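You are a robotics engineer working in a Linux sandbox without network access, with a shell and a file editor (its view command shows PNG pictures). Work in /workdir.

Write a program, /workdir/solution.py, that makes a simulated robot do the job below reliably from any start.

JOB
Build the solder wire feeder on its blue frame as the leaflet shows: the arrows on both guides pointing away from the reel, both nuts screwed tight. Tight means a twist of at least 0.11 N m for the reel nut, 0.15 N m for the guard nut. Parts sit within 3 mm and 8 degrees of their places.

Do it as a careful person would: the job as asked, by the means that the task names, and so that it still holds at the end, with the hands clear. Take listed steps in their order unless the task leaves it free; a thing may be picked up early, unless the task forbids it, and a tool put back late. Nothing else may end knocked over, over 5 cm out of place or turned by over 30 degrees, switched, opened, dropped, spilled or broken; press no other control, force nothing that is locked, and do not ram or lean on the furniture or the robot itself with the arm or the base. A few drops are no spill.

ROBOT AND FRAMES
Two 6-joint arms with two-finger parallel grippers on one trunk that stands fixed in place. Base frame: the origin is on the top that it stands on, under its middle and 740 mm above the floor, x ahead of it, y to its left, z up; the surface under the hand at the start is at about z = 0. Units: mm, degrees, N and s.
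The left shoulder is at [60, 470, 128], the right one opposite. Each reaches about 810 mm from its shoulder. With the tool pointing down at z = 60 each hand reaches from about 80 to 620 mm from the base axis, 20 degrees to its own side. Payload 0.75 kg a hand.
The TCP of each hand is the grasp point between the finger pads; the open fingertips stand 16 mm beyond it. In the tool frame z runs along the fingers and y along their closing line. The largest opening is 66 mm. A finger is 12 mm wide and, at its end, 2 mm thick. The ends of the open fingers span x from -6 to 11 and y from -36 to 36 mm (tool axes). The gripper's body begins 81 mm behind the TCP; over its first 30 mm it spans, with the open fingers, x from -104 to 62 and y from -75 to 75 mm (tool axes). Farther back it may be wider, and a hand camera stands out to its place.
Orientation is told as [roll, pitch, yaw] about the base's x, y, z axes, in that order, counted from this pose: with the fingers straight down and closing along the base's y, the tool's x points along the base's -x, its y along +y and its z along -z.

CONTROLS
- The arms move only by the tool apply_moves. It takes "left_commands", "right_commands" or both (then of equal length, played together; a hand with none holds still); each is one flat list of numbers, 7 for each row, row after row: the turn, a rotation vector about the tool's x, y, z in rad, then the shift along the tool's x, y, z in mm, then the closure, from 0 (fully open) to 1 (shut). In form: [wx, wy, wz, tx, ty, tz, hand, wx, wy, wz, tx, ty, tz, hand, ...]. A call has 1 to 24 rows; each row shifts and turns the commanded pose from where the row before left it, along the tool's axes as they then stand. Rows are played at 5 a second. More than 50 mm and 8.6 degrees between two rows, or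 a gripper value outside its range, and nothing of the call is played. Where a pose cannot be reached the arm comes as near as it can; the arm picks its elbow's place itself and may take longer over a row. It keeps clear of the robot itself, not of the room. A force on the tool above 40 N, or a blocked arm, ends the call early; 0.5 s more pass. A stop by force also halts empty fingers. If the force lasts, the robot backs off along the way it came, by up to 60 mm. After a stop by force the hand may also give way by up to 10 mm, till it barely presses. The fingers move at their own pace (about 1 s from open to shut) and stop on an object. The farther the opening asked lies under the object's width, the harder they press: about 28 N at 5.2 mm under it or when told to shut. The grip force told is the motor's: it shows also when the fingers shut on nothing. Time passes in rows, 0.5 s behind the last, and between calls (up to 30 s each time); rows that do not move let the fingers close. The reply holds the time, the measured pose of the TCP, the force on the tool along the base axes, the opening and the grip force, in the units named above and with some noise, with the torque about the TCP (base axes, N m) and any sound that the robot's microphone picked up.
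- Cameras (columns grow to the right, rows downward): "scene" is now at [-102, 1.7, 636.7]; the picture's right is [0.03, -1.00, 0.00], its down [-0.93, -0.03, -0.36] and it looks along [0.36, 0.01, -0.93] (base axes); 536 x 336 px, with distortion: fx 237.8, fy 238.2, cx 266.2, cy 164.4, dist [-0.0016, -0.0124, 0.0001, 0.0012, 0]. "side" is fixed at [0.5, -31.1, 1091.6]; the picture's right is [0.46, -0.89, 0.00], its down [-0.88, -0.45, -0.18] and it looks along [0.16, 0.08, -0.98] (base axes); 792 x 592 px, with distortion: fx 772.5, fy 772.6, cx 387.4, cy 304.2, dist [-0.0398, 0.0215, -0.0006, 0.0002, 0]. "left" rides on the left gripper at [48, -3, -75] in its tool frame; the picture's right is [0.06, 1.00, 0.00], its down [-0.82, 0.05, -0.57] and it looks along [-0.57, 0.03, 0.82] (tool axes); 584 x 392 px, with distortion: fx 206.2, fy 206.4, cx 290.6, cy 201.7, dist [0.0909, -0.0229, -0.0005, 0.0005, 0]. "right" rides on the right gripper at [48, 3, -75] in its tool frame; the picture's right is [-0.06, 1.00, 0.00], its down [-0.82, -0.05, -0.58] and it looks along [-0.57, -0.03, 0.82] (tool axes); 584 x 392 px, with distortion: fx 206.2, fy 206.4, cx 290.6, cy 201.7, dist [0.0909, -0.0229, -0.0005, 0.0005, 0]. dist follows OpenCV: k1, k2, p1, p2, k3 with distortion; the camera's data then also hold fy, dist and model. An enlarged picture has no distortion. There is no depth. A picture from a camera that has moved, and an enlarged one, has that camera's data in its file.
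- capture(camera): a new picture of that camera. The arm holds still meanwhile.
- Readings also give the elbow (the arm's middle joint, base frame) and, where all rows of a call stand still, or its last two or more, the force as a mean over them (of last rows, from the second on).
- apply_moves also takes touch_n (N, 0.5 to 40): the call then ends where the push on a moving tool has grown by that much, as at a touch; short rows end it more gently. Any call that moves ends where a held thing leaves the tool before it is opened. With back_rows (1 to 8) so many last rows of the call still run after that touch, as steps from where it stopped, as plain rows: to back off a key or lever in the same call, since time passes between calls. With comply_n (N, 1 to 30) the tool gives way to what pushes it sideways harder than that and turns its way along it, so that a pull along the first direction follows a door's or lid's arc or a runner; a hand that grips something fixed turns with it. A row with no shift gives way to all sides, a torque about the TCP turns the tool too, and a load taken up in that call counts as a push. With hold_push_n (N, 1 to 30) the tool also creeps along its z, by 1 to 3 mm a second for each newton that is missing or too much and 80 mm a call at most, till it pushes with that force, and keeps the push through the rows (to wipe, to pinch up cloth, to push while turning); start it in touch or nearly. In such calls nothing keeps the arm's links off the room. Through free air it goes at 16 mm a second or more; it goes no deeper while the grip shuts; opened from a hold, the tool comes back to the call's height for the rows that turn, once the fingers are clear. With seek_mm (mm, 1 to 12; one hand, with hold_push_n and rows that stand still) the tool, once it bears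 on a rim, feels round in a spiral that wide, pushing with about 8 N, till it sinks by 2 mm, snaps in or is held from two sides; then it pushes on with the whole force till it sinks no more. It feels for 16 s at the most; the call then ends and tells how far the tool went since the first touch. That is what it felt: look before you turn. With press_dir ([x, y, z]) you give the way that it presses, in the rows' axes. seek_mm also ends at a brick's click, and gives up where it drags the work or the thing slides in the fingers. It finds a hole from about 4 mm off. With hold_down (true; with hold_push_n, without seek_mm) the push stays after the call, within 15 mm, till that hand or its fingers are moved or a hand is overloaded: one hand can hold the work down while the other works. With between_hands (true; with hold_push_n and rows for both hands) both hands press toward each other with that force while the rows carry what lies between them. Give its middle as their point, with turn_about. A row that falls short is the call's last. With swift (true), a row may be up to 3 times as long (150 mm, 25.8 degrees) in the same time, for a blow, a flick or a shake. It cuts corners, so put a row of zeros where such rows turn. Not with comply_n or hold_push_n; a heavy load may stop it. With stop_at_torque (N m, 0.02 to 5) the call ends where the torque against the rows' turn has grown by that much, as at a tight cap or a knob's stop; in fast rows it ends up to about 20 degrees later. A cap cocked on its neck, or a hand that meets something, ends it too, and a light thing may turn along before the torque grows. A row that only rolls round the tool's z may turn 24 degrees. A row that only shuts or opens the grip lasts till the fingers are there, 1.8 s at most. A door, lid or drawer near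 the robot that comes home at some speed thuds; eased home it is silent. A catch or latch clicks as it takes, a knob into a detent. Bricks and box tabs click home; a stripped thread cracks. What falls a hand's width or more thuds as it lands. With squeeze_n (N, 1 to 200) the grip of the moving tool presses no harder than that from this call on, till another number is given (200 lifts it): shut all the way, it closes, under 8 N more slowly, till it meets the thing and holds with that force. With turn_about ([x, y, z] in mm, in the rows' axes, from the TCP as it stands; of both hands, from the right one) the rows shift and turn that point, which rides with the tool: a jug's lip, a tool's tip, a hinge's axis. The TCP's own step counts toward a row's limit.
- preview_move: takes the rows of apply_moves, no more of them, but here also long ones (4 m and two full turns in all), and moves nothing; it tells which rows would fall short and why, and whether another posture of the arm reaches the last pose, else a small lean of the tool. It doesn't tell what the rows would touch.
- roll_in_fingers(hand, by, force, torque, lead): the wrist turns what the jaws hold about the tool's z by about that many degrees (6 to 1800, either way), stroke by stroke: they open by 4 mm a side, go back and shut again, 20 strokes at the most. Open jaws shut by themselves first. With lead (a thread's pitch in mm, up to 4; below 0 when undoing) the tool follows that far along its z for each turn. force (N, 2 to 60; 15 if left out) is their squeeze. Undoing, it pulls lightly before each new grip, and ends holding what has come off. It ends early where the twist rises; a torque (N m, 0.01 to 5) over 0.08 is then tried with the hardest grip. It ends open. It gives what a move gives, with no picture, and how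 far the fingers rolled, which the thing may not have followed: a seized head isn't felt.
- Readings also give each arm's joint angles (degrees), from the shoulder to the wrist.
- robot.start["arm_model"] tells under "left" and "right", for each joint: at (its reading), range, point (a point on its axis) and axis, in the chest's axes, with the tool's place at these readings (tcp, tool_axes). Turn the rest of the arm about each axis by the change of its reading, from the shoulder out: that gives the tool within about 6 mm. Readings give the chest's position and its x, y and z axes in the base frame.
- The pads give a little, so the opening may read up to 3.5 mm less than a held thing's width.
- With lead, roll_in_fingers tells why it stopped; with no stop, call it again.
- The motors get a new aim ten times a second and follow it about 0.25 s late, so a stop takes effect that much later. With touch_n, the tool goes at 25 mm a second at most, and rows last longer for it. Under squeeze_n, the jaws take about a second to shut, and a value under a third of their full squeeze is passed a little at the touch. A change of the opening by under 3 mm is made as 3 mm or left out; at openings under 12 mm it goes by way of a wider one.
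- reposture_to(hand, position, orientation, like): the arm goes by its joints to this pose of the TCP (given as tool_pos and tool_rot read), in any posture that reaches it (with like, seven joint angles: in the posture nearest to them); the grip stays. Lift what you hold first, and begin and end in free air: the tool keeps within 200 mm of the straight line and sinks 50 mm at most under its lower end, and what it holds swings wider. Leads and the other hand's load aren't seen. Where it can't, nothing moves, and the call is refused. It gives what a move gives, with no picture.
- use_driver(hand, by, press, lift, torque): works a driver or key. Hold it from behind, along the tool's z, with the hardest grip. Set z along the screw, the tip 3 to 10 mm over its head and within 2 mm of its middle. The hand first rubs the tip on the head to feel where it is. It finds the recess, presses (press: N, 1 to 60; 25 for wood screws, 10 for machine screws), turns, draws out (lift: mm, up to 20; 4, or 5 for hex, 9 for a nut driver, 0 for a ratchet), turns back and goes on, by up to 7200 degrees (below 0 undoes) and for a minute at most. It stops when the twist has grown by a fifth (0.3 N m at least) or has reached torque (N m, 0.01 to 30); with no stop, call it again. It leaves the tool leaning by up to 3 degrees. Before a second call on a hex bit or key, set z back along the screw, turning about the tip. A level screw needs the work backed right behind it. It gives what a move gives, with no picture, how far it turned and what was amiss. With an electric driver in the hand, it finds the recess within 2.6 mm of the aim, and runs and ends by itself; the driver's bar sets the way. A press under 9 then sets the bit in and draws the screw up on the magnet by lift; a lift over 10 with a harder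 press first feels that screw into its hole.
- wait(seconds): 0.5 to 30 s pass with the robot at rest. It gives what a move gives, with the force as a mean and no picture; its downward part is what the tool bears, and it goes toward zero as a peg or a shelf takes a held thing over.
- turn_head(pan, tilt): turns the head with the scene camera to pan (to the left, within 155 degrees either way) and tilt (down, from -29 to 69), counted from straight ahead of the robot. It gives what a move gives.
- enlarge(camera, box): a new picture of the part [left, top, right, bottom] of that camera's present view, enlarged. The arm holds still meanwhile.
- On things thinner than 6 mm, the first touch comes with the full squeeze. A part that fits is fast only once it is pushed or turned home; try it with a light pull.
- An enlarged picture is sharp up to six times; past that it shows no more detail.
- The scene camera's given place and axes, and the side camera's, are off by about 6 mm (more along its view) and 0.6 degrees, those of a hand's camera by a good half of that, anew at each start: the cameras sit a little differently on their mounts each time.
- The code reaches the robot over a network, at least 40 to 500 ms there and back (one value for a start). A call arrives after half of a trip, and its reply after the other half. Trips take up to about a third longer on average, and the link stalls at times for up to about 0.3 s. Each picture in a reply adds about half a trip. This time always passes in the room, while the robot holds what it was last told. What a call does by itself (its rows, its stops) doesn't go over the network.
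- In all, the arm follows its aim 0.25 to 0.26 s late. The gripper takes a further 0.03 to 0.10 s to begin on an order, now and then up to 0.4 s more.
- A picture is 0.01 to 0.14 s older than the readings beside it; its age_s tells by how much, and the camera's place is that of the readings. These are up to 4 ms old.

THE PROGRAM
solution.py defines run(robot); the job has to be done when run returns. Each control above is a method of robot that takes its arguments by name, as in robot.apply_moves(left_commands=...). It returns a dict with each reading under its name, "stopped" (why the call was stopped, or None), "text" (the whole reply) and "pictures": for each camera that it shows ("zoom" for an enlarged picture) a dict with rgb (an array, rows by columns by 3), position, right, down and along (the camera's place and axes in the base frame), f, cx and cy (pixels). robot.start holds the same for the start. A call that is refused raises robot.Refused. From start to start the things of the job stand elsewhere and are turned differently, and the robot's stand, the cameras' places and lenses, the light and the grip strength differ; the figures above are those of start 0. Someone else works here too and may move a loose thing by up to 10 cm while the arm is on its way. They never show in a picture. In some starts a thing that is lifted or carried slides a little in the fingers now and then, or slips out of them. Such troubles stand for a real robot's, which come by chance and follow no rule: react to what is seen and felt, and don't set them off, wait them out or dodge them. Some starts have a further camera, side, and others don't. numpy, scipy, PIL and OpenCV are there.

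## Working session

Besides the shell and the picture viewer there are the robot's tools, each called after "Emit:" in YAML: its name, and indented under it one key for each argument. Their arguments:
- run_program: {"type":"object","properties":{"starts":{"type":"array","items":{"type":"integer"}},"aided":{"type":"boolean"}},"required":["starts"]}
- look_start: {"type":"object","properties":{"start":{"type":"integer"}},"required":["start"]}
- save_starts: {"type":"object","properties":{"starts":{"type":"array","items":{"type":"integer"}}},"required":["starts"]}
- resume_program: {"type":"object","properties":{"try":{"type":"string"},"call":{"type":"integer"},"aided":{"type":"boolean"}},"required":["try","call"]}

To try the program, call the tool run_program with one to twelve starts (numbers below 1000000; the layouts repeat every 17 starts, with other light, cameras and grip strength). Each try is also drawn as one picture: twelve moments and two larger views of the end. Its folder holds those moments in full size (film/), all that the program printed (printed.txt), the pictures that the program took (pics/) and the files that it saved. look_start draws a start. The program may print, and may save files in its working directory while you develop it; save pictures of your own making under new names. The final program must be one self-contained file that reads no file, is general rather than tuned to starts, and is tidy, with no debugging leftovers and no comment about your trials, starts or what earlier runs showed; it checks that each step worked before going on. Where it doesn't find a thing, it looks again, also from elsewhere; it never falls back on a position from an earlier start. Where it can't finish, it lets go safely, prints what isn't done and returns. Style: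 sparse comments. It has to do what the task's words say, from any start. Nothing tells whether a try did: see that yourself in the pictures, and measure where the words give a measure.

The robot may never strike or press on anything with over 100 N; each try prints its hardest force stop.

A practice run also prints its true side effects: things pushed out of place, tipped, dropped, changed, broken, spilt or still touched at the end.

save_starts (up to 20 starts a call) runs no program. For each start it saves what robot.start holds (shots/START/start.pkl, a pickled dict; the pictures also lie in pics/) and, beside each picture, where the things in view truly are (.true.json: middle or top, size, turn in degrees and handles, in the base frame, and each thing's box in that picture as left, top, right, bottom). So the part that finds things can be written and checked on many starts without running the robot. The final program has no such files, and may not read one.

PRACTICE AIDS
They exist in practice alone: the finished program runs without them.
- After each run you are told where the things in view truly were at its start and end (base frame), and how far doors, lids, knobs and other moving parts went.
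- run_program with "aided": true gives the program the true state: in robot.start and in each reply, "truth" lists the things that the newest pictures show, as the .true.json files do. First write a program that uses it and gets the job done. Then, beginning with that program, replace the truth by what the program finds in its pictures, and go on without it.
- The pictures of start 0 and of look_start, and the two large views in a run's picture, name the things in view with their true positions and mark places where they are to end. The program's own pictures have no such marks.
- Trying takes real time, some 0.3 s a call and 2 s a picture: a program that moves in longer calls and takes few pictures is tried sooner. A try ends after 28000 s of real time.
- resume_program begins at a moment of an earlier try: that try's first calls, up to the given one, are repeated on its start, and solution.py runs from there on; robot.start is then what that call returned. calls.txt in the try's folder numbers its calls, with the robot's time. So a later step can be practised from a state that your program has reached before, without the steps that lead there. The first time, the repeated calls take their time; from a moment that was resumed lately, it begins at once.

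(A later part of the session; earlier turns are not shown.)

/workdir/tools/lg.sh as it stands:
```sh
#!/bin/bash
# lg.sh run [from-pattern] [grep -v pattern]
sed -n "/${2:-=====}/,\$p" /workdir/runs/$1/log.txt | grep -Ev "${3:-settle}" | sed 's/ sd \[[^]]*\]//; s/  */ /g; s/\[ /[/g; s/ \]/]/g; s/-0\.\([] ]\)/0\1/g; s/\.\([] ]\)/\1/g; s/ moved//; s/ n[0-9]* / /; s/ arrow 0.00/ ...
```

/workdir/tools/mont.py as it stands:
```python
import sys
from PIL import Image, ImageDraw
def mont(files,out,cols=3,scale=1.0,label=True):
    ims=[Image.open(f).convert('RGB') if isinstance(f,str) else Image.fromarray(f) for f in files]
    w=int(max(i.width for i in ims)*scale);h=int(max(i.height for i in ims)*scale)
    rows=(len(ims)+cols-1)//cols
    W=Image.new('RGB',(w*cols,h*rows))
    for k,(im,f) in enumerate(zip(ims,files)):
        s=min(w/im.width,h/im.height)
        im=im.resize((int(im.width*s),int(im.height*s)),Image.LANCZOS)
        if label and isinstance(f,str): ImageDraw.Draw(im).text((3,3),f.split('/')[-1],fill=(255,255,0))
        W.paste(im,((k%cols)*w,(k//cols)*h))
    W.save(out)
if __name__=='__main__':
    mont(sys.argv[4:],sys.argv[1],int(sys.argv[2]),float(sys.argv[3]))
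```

```bash
cd /workdir && for s in 34 38 39 41 43 45 47 48 49 50; do echo "== $s $(grep -c . runs/027_start$s/log.txt) seats: $(grep -c '] seat ' runs/027_start$s/log.txt) ins: $(grep -c '] in ' runs/027_start$s/log.txt) minframe: $(grep '] frame' runs/027_start$s/log.txt | sed 's/.*frame //; s/ moved.*//' | sort -t/ -k2 -n | head -3 | tr '\n' ' ') minheld: $(grep '] held' runs/027_start$s/log.txt | sed 's/.*held //; s/ moved.*//' | sort -n | head -2 | tr '\n' ' ') minrefine: $(grep '] refine' runs/027_start$s/log.txt | sed 's/.*refine //; s/ moved.*//' | sort -n | head -2 | tr '\n' ' ') mincheck: $(grep '] check' runs/027_start$s/log.txt | sed 's/.*check [a-z ]*//; s/ .*//' | sort -n | head -5 | tr '\n' ' ')"; done; W=150 tools/lg.sh 027_start43 "===== drive" "settle|centre|sink|held|frame" | head -24; W=150 tools/lg.sh 027_start45 "===== roller guard" "settle|centre|sink|held|frame" | head -24
```

```text
== 34 706 seats: 10 ins: 15 minframe: 0.43/0.30 0.50/0.33 0.49/0.36  minheld: 0.48 0.50  minrefine: 0.02 0.41  mincheck: 0.52 0.55 0.55 0.62 0.66 
== 38 656 seats: 10 ins: 10 minframe: 0.54/0.38 0.56/0.39 0.56/0.47  minheld: 0.59 0.61  minrefine: 0.56 0.57  mincheck: 0.60 0.62 0.65 0.68 0.70 
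== 39 795 seats: 10 ins: 10 minframe: 0.47/0.38 0.66/0.41 0.53/0.43  minheld: 0.53 0.54  minrefine: 0.03 0.51  mincheck: 0.59 0.63 0.63 0.65 0.68 
== 41 734 seats: 10 ins: 11 minframe: 0.53/0.39 0.50/0.45 0.56/0.45  minheld: 0.53 0.53  minrefine: 0.53 0.55  mincheck: 0.57 0.60 0.69 0.69 0.70 
== 43 741 seats: 10 ins: 11 minframe: 0.34/0.35 0.52/0.38 0.52/0.38  minheld: 0.51 0.59  minrefine: 0.22 0.34  mincheck: 0.60 0.60 0.62 0.62 0.65 
== 45 665 seats: 10 ins: 10 minframe: 0.47/0.37 0.48/0.37 0.51/0.38  minheld: 0.50 0.55  minrefine: 0.52 0.53  mincheck: 0.23 0.24 0.29 0.57 0.60 
== 47 698 seats: 10 ins: 11 minframe: 0.37/0.27 0.41/0.31 0.45/0.31  minheld: 0.43 0.45  minrefine: 0.47 0.49  mincheck: 0.55 0.56 0.61 0.64 0.64 
== 48 673 seats: 10 ins: 11 minframe: 0.52/0.39 0.52/0.40 0.58/0.40  minheld: 0.52 0.54  minrefine: 0.51 0.53  mincheck: 0.51 0.63 0.63 0.63 0.66 
== 49 764 seats: 10 ins: 12 minframe: 0.52/0.35 0.55/0.37 0.50/0.38  minheld: 0.48 0.55  minrefine: 0.00 0.53  mincheck: 0.59 0.60 0.62 0.62 0.65 
== 50 705 seats: 10 ins: 10 minframe: 0.56/0.32 0.50/0.34 0.37/0.36  minheld: 0.55 0.56  minrefine: 0.57 0.57  mincheck: 0.54 0.59 0.59 0.59 0.60 
[179 236] ===== drive roller
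[181 242] parked right jump [1 -0.9 -0.8 -1.6 -1.3 -4.3] drift [0.5 0.3 0.4] bias [-0.4 -0.4 -0.5 0.1 -0.1 -0.1]
[192 243] unseen []
[194 243] plan right g1 cost 13.1 q6 [-1, -8] 
[196 257] spot [(0.94, array([-47., -45., 3]))]
[196 257] TROUBLE the drive roller lies otherwise than was thought
[198 261] parked right jump [-0.7 -1.2 -0.9 -1.7 -0.5 -4.5] drift [0.6 0.3 0.2] bias [-0.4 0 -0.5 0.1 -0.1 -0.1]
[209 262] unseen []
[211 262] plan right g0 cost 33.7 q6 [11, -43] to [350 -400]
[213 276] spot [(0.92, array([53., 48., -2]))]
[213 276] TROUBLE the drive roller lies otherwise than was thought
[215 279] parked right jump [-1.8 0.1 -3 -1.6 -2.1 -4.5] drift [0.5 0.3 0.1] bias [-0.1 -0.6 -0.6 0 0.1 0.1]
[226 280] unseen []
[228 280] plan right g1 cost 13.1 q6 [12, -8] 
[230 294] spot [(0.94, array([-0., -0., -1]))]
[232 296] refine 0.67 [0.4 1.1 0.6 -0.1 0.2 5.4] z 0.0
[234 298] refine 0.62 [0.1 0 0.2 -0.1 0.1 0.3] z 0.3
[237 301] gripped gap 24.7 of 26, [1.3 -0.5 5.8]
[255 316] in [0.4 -0.1 11.4 -0.2 -0.2 -0.1] F [0 0.3 1.2]
[260 320] down [0.2 -0.1 0 -0.1 -0.2 -0.2] F [-1.3 -2.5 5.6]
[262 320] seat [-0.1 -0.3 -0.1 0 -0.2 -0.2]
[264 322] released z 62.7 F [-1.1 -2 -1.8]
[267 324] check drive roller 0.62 [-0.1 -0.2 0.2 0 0 -0.1]
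[267 324] ===== inlet guide
[315 381] ===== roller guard
[317 386] parked right jump [3.2 -2.6 -1 -1.5 0.7 1.1] drift [-0.6 0 0.8] bias [-0.8 -0.4 -0.4 0 0.1 -0.6]
[328 388] unseen []
[330 388] plan right g1 cost 13.6 q6 [89, -3] 
[332 399] spot [(0.64, array([-54., -1., -29]))]
[332 399] TROUBLE the roller guard is not where it was
[334 404] parked right jump [1.5 0.1 -1 -1.4 0.1 0.3] drift [-0.5 0.1 0.8] bias [-0.1 -0.1 -0.4 0 0 0]
[345 405] unseen ['roller guard']
[348 418] check roller guard 0.23 [0.4 1.6 -2.6 5.2 0.5 -0.1]
[351 421] check roller guard 0.24 [0.3 0.5 1.7 0.9 -1.8 -1.3]
[354 426] check roller guard 0.29 [1.3 1.6 14.9 -2.8 -1.1 -0.3]
[356 432] parked left jump [1.3 1.1 -2.2 -2 2 -2] drift [-0.9 -0.8 -0.1] bias [-0.5 -0.3 -0.8 -0.1 0.1 -0.4]
[358 435] spot [(1.12, array([-72., -43., 1]))]
[360 435] plan right g1 cost 12.2 q6 [-92, -4] 
[362 440] spot [(0.85, array([75., 41., 4]))]
[362 440] TROUBLE the roller guard lies otherwise than was thought
[364 445] parked right jump [0.6 -0.8 -0.6 -1.4 0.1 1.9] drift [-0.4 0 0.8] bias [-0.4 -0.2 -0.3 0.1 -0.2 -0.1]
[375 446] unseen ['roller guard']
[377 446] plan right g1 cost 13.8 q6 [89, -4] 
[379 458] spot [(1.02, array([0., -0., 1]))]
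[381 460] refine 0.72 [-1 0 0.2 -0.2 -0.4 -0.1] z 0.9
[383 462] refine 0.67 [-0.3 0.1 0.6 0 0.2 -0.1] z 1.5
[386 465] gripped gap 17.4 of 18, [2.1 0 6.1]
[400 479] in [0.2 -0.5 19.1 0 0 0] F [0 0.8 1.3]
```

```bash
cd /workdir && W=130 tools/lg.sh 027_start34 "=====" "settle|centre|sink|refine|spot|parked|unseen|stroke|pressed|nut \[|gripped|released|STOP" | awk '/=====/{if(c>1)print buf; buf="";c=0} /\] in /{c++} {buf=buf"\n"$0} END{if(c>1)print buf}' | cut -c1-110 | head -90; r=runs/027_start45; python3 tools/mont.py /tmp/m.png 2 0.9 $r/v332_spot.jpg $r/v358_spot.jpg $r/v362_spot.jpg $r/v379_spot.jpg
```

```text
[57 99] ===== pinch lever
[71 106] preview left hand would fall short: row 17 (row 17: the arm would meet the robot's body; short by 46.
[73 106] plan left g11 cost 5.9 q6 [-23, -96] to [30 216]
[79 128] TROUBLE the pinch lever is not where it was
[92 133] survey pinch lever 1.05 [256 333 0] 116
[94 133] plan left g2 cost 24.6 q6 [-122, 74] 
[106 162] held 0.48 [-0.1 0.2 0.2 -0.1 1.3 0.3] gap 19.0
[108 168] held 0.56 [0.1 0 0 -0.1 0.2 -0.1] gap 19.0
[109 168] frame 0.55/0.49 [2.3 0.6 0.3 -0.3 0.1 0.6]
[111 170] held 0.55 [0.1 -0.1 -0.1 0.1 0 0.1] gap 19.0
[112 170] frame 0.50/0.41 [0.1 -0.1 0.4 -0.2 0.2 0]
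[114 172] held 0.56 [0.1 0.2 -0.2 -0.5 0.1 -0.3] gap 19.0
[115 172] frame 0.51/0.44 [0.4 0.3 -0.3 0 0 0]
[122 179] in [0 -0.8 17 0.1 -0.4 -0.1] F [-0.5 0.2 3.7]
[123 179] held 0.55 [0 0.1 0 -0.4 0 -0.2] gap 19.0
[127 182] held 0.56 [0 0 0 -0.3 0 -0.3] gap 19.0
[128 182] frame 0.50/0.41 [0 -0.1 0.2 0.1 0 0]
[132 187] in [0.2 0 16.6 0.1 -0.1 0.1] F [-1.6 -0.7 6.4]
[133 187] held 0.56 [0 0 0 -0.4 -0.5 -0.1] gap 19.1
[136 189] held 0.57 [0 0 -0.1 -0.1 0 0] gap 19.0
[137 189] frame 0.50/0.43 [-0.1 0 -0.1 0 0 0]
[142 194] in [1.4 1.8 18.7 0.4 -0.7 0.1] F [1 -1.2 7.1]
[143 194] held 0.54 [0 -0.2 -0.1 -0.7 -0.9 0.2] gap 19.1
[146 196] held 0.55 [0 0.1 0 -0.3 -0.1 -0.2] gap 19.1
[147 196] frame 0.51/0.43 [0 -0.1 0 0 0 0]
[150 200] in [0.2 0.4 17.5 0.1 -0.2 0.4] F [-0.2 -0.5 4.1]
[151 200] held 0.52 [0 0 0 0 0 -0.1] gap 19.1
[154 202] held 0.54 [0 0 0 -0.1 0 -0.1] gap 19.1
[155 202] frame 0.51/0.43 [0 0.2 0.2 0 0 0]
[161 208] in [-0.4 -0.9 14.7 0 -0.3 0] F [0 0.7 1.5]
[162 208] held 0.51 [0 0 0.1 0 0 0] gap 19.1
[166 213] down [-0.5 -0.3 0.2 0.1 -0.1 0.3] F [-1.5 0.1 6.7]
[167 213] held 0.50 [0 0 0 0 -0.1 0] gap 19.1
[168 213] frame 0.59/0.50 [0 0 -0.1 -0.1 0 0]
[168 213] seat [-0.5 -0.2 0.4 0.3 -0.1 0.3]
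[173 218] frame 0.54/0.45 [0 0 0.1 -0.1 0 0]
[173 218] check pinch lever 0.55 [0 -0.3 -0.7 -1.7 0.2 0]

[323 376] ===== outlet guide
[338 384] plan right g1 cost 11.4 q6 [-34, -11] 
[351 405] held 0.68 [-0.1 0.3 0.4 0.4 0.2 0.2] gap 29.4
[353 408] held 0.59 [0.5 0.1 4.2 -0.7 -0.1 -0.1] gap 29.4
[354 408] frame 0.52/0.47 [-3.3 -0.5 0.6 0 -0.1 -0.8]
[356 412] held 0.63 [0 0 0.1 0.1 0 0.1] gap 29.4
[357 412] frame 0.53/0.49 [0.1 0.5 0.5 0 -0.1 0]
[359 413] held 0.65 [0.1 0 -0.3 0 -0.2 0.1] gap 29.4
[360 413] frame 0.54/0.47 [0.2 0.4 -0.1 0.2 0 -0.1]
[369 422] in [-1 -1.3 11.8 0 0.4 0] F [-1 -1.7 13.4]
[370 422] held 0.65 [0 0 0.1 -0.1 0.1 -0.1] gap 29.4
[373 424] held 0.64 [0.1 0 -0.1 0.1 -0.1 0] gap 29.4
[374 424] frame 0.53/0.43 [-0.4 -0.1 -0.1 0 -0.2 0]
[379 429] in [0.3 0.7 6.1 0.1 -0.1 0] F [0.3 1.3 2.6]
[380 429] held 0.67 [0 0 0.1 -0.1 0.1 0] gap 29.4
[382 432] down [0.2 0.6 1 0.1 -0.2 0] F [1 -1.2 12.1]
[383 433] down [0.2 0.6 1 0.1 -0.2 0] F [0.2 -4.7 16.5]
[384 433] held 0.66 [-0.1 0 0.1 -0.1 0 0] gap 29.4
[385 433] frame 0.52/0.50 [0.3 0.3 0.2 0.1 0.1 -0.1]
[385 433] seat [-0.2 0.4 0.8 -0.1 -0.2 0.1]
[390 436] frame 0.53/0.48 [-0.2 -0.7 -0.4 -0.3 0 0.1]
[390 436] check outlet guide 0.66 [0.2 0.5 0.9 -0.1 0 0.1] arrow 0.20
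```

View /tmp/m.png

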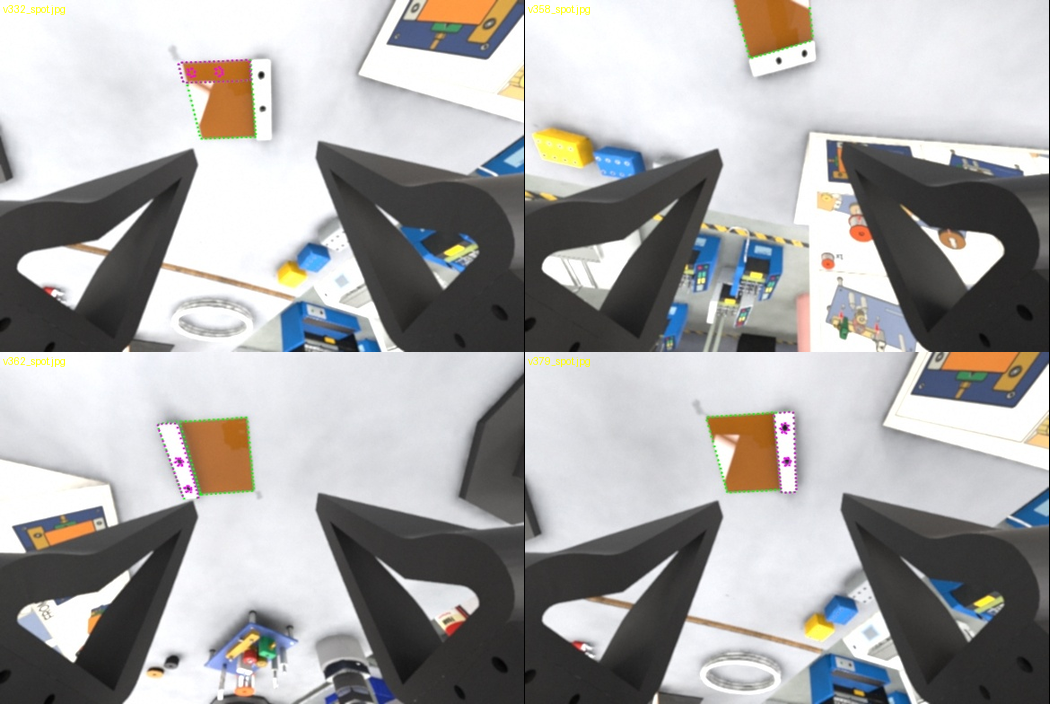

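```bash
cd /workdir && W=110 tools/lg.sh 027_start34 "115 172" "held|frame" | sed -n '1,48p'; for s in 41 43 47 48 49; do W=100 tools/lg.sh 027_start$s "=====" "xxx" | awk -v s=$s '/=====/{p=$0; sub(/.*===== /,"",p); c=0} /\] in /{c++; if(c>1) print s, p, prev, "<-", ps; prev=$0; ps=s1" / "s2} /sink/{s1=s2; s2=$0; sub(/.*sink/,"",s2)}' | cut -c1-210; done
```

```text
41 pinch roller [151 203] in [0.1 -0.1 13.7 -0.2 -0.1 -0.1] F [0.8 0.3 1.3] <-  6.4 -> 3.0 F [1.2 1.2 1.1] /  3.0 -> 1.7 F [0.8 0.3 1.3]
43 reel nut [786 876] in [0 1 10.2 0.1 -0.3 -0.3] F [0.5 -0.1 4.7] <-  6.8 -> 3.3 F [0 0.1 1.2] /  3.3 -> 1.9 F [0.5 -0.1 4.7]
47 outlet guide [372 437] in [0.3 0.4 8.9 -0.1 -0.1 0] F [1.5 0.4 4.4] <-  8.2 -> 5.3 F [1.4 0.3 2.2] /  5.3 -> 1.9 F [1.5 0.4 4.4]
48 pinch lever [99 172] in [0.3 1.3 17.5 0.1 0 0] F [0.5 0.8 -0.5] <-  7.7 -> 2.7 F [-0.1 1.8 0.4] /  2.7 -> 2.5 F [0.5 0.8 -0.5]
49 pinch roller [206 298] in [0.5 0.1 14 0 -0.2 0] F [0.4 0.7 6.4] <-  7.4 -> 3.0 F [-0.5 0.6 1.6] /  3.0 -> 2.0 F [0.4 0.7 6.4]
49 pinch roller [216 306] in [1.6 -0.5 15 -0.3 -0.2 0] F [-0.2 1 9.4] <-  5.7 -> 3.4 F [0.3 -0.1 3.6] /  3.4 -> 3.0 F [-0.2 1 9.4]
```

```bash
cd /workdir && awk -F'[][ ]+' '$2>=116 && $2<=166' runs/027_start34/log.txt | grep -E "sink|\] in|settle" | sed 's/  */ /g; s/\[ /[/g' | cut -c1-100
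```

```text
[116 174] settle 1 [-0.9 -0. 1.1 -0.3 -0.2 -0.3] F [-1.2 -0.5 1.3] z 72.2
[117 174] settle 2 [0.3 1.1 4. -0.3 0.2 0.4] F [0.6 -6.9 -1.6] z 69.2
[118 175] settle 3 [-0.9 1.2 2.5 -0.3 -0. -0.1] F [-0.6 -0.2 -3.4] z 70.8
[119 176] settle 4 [-0.7 0.1 0.1 0.2 -0. -0.2] F [-0.1 -1.6 -3.2] z 73.2
[120 177] settle 5 [-0.2 0.3 -0.7 -0.1 -0. -0.2] F [-1.1 5. -1.9] z 74.0
[121 178] sink 7.7 -> 5.3 F [0.2 -1.8 1.2]
[122 179] sink 5.3 -> 1.9 F [-0.5 0.2 3.7]
[122 179] in [0. -0.8 17. 0.1 -0.4 -0.1] F [-0.5 0.2 3.7]
[125 181] settle 1 [1.3 0.7 2.8 -0. 0.2 0. ] F [0.2 -0.3 -3. ] z 75.4
[126 182] settle 2 [1. 0.2 0.2 0.1 0.2 0.1] F [0.1 0. -4.2] z 78.0
[129 184] settle 1 [-0. -1.4 -3.1 0.3 -0.1 -0.1] F [0.7 -2.4 0.7] z 76.6
[130 184] settle 2 [-0.1 0.5 -1.6 -0.2 -0.1 -0.1] F [-1. 1.4 -0.4] z 75.1
[131 185] sink 8.6 -> 3.2 F [0.4 -0.9 1.2]
[132 187] sink 3.2 -> 1.5 F [-1.6 -0.7 6.4]
[132 187] in [0.2 0. 16.6 0.1 -0.1 0.1] F [-1.6 -0.7 6.4]
[135 189] settle 1 [1.6 -0.4 2.2 -0.2 0.1 0.4] F [-0.3 0.9 -2.9] z 76.3
[138 190] settle 1 [1.5 -0.8 -2.4 0.1 0. -0.1] F [2.2 -6.4 -0.4] z 75.7
[139 191] settle 2 [0.4 0.6 0.2 0. -0.1 0. ] F [-0.3 -2.9 0.8] z 73.1
[140 192] settle 3 [-0.5 0.2 -1. 0. 0.1 0.1] F [-0.1 3.6 -1.6] z 74.3
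[141 193] sink 8.0 -> 5.4 F [1.2 -0.8 2.2]
[142 194] sink 5.4 -> 3.5 F [1. -1.2 7.1]
[142 194] in [1.4 1.8 18.7 0.4 -0.7 0.1] F [1. -1.2 7.1]
[145 196] settle 1 [0.6 -1.1 1.6 0.1 -0.2 0. ] F [1.3 -7.6 -0.7] z 76.6
[148 198] settle 1 [0.1 -0.3 -0.2 0.1 0.1 0.1] F [1.6 -6.3 -1.2] z 73.3
[149 199] sink 7.2 -> 4.6 F [0.1 -1.2 1.4]
[150 200] sink 4.6 -> 2.4 F [-0.2 -0.5 4.1]
[150 200] in [0.2 0.4 17.5 0.1 -0.2 0.4] F [-0.2 -0.5 4.1]
[153 202] settle 1 [-0.3 -0.3 1.5 -0.1 0.1 0.1] F [1.3 -2. -1.4] z 76.7
[156 203] settle 1 [-1.5 -0.7 -3.2 0. -0.2 -0.1] F [1.9 -6.8 -0.5] z 76.7
[157 204] settle 2 [-0.9 0.1 -0.1 0.1 -0.1 -0.2] F [0.8 -2.6 1. ] z 73.5
[158 205] settle 3 [0.3 0. -0.4 0. 0.3 -0. ] F [-0.5 5.7 -1. ] z 73.8
[159 206] sink 7.4 -> 3.6 F [0.7 -1.3 1.7]
[160 207] sink 3.6 -> 2.8 F [-0.5 0.8 5.1]
[161 208] sink 2.8 -> -0.3 F [0. 0.7 1.5]
[161 208] in [-0.4 -0.9 14.7 0. -0.3 -0. ] F [0. 0.7 1.5]
[163 210] sink 14.6 -> 11.9 F [-2.1 6.3 0.8]
[164 211] sink 11.9 -> 5.0 F [-1. -0.4 1.6]
[165 212] sink 5.0 -> 1.0 F [-0.6 -0.2 1.4]
[166 213] sink 1.0 -> 0.2 F [-1.5 0.1 6.7]
```

```bash
cd /workdir && grep -H "] frame" runs/02[347]_*/log.txt | sed 's/runs.//; s/.log.txt:/ /; s/ sd.*//; s/  */ /g' | awk '{for(i=1;i<=NF;i++) if($i=="frame"){split($(i+1),a,"/"); if (a[1]<0.42||a[2]<0.31) print}}' | head -30; python3 - <<'E'
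import pickle
s=pickle.load(open('/workdir/shots/0/start.pkl','rb')); print(s['arm_model']['left']['range'])
E
```

```text
023_start3 [ 43 63] frame 0.35/0.26 moved [-15.8 -4.8 -10.5 4.8 1.1 1.3]
023_start3 [ 46 70] frame 0.32/0.23 moved [ 5.5 13. 4.3 -5.7 1.8 -2.4]
023_start3 [454 510] frame 0.38/0.37 moved [ 0.2 -0. 0.7 0.3 -0. 0.1]
027_start34 [ 54 92] frame 0.43/0.30 moved [-0.3 0.2 1.4 -0.4 -0.2 -0.1]
027_start43 [402 462] frame 0.34/0.35 moved [-0.2 0.2 0.3 -0.1 -0.1 0.1]
027_start44 [243 329] frame 0.48/0.25 moved [ 0. 0.2 -0.1 -0.1 -0. -0. ]
027_start44 [287 388] frame 0.47/0.25 moved [ 0. 0.1 0.2 0.1 -0. -0.1]
027_start44 [331 446] frame 0.47/0.24 moved [-0.2 -0.1 0.1 -0. 0. 0. ]
027_start44 [376 504] frame 0.48/0.24 moved [-0. -0.1 -0. -0. -0. -0.1]
027_start47 [113 172] frame 0.41/0.31 moved [ 0.5 -4. 0.2 -0.2 -0.1 0.8]
027_start47 [387 448] frame 0.37/0.27 moved [ 0.1 0.1 0.1 -0.1 -0.1 -0.1]
027_start50 [376 455] frame 0.37/0.36 moved [ 0. 0.2 0.7 -0.1 -0.1 -0.1]
[[-175.0, 175.0], [-104.0, 70.0], [0.0, 0.0], [2.0, 178.0], [-175.0, 175.0], [-105.0, 126.0], [-175.0, 175.0]]
```

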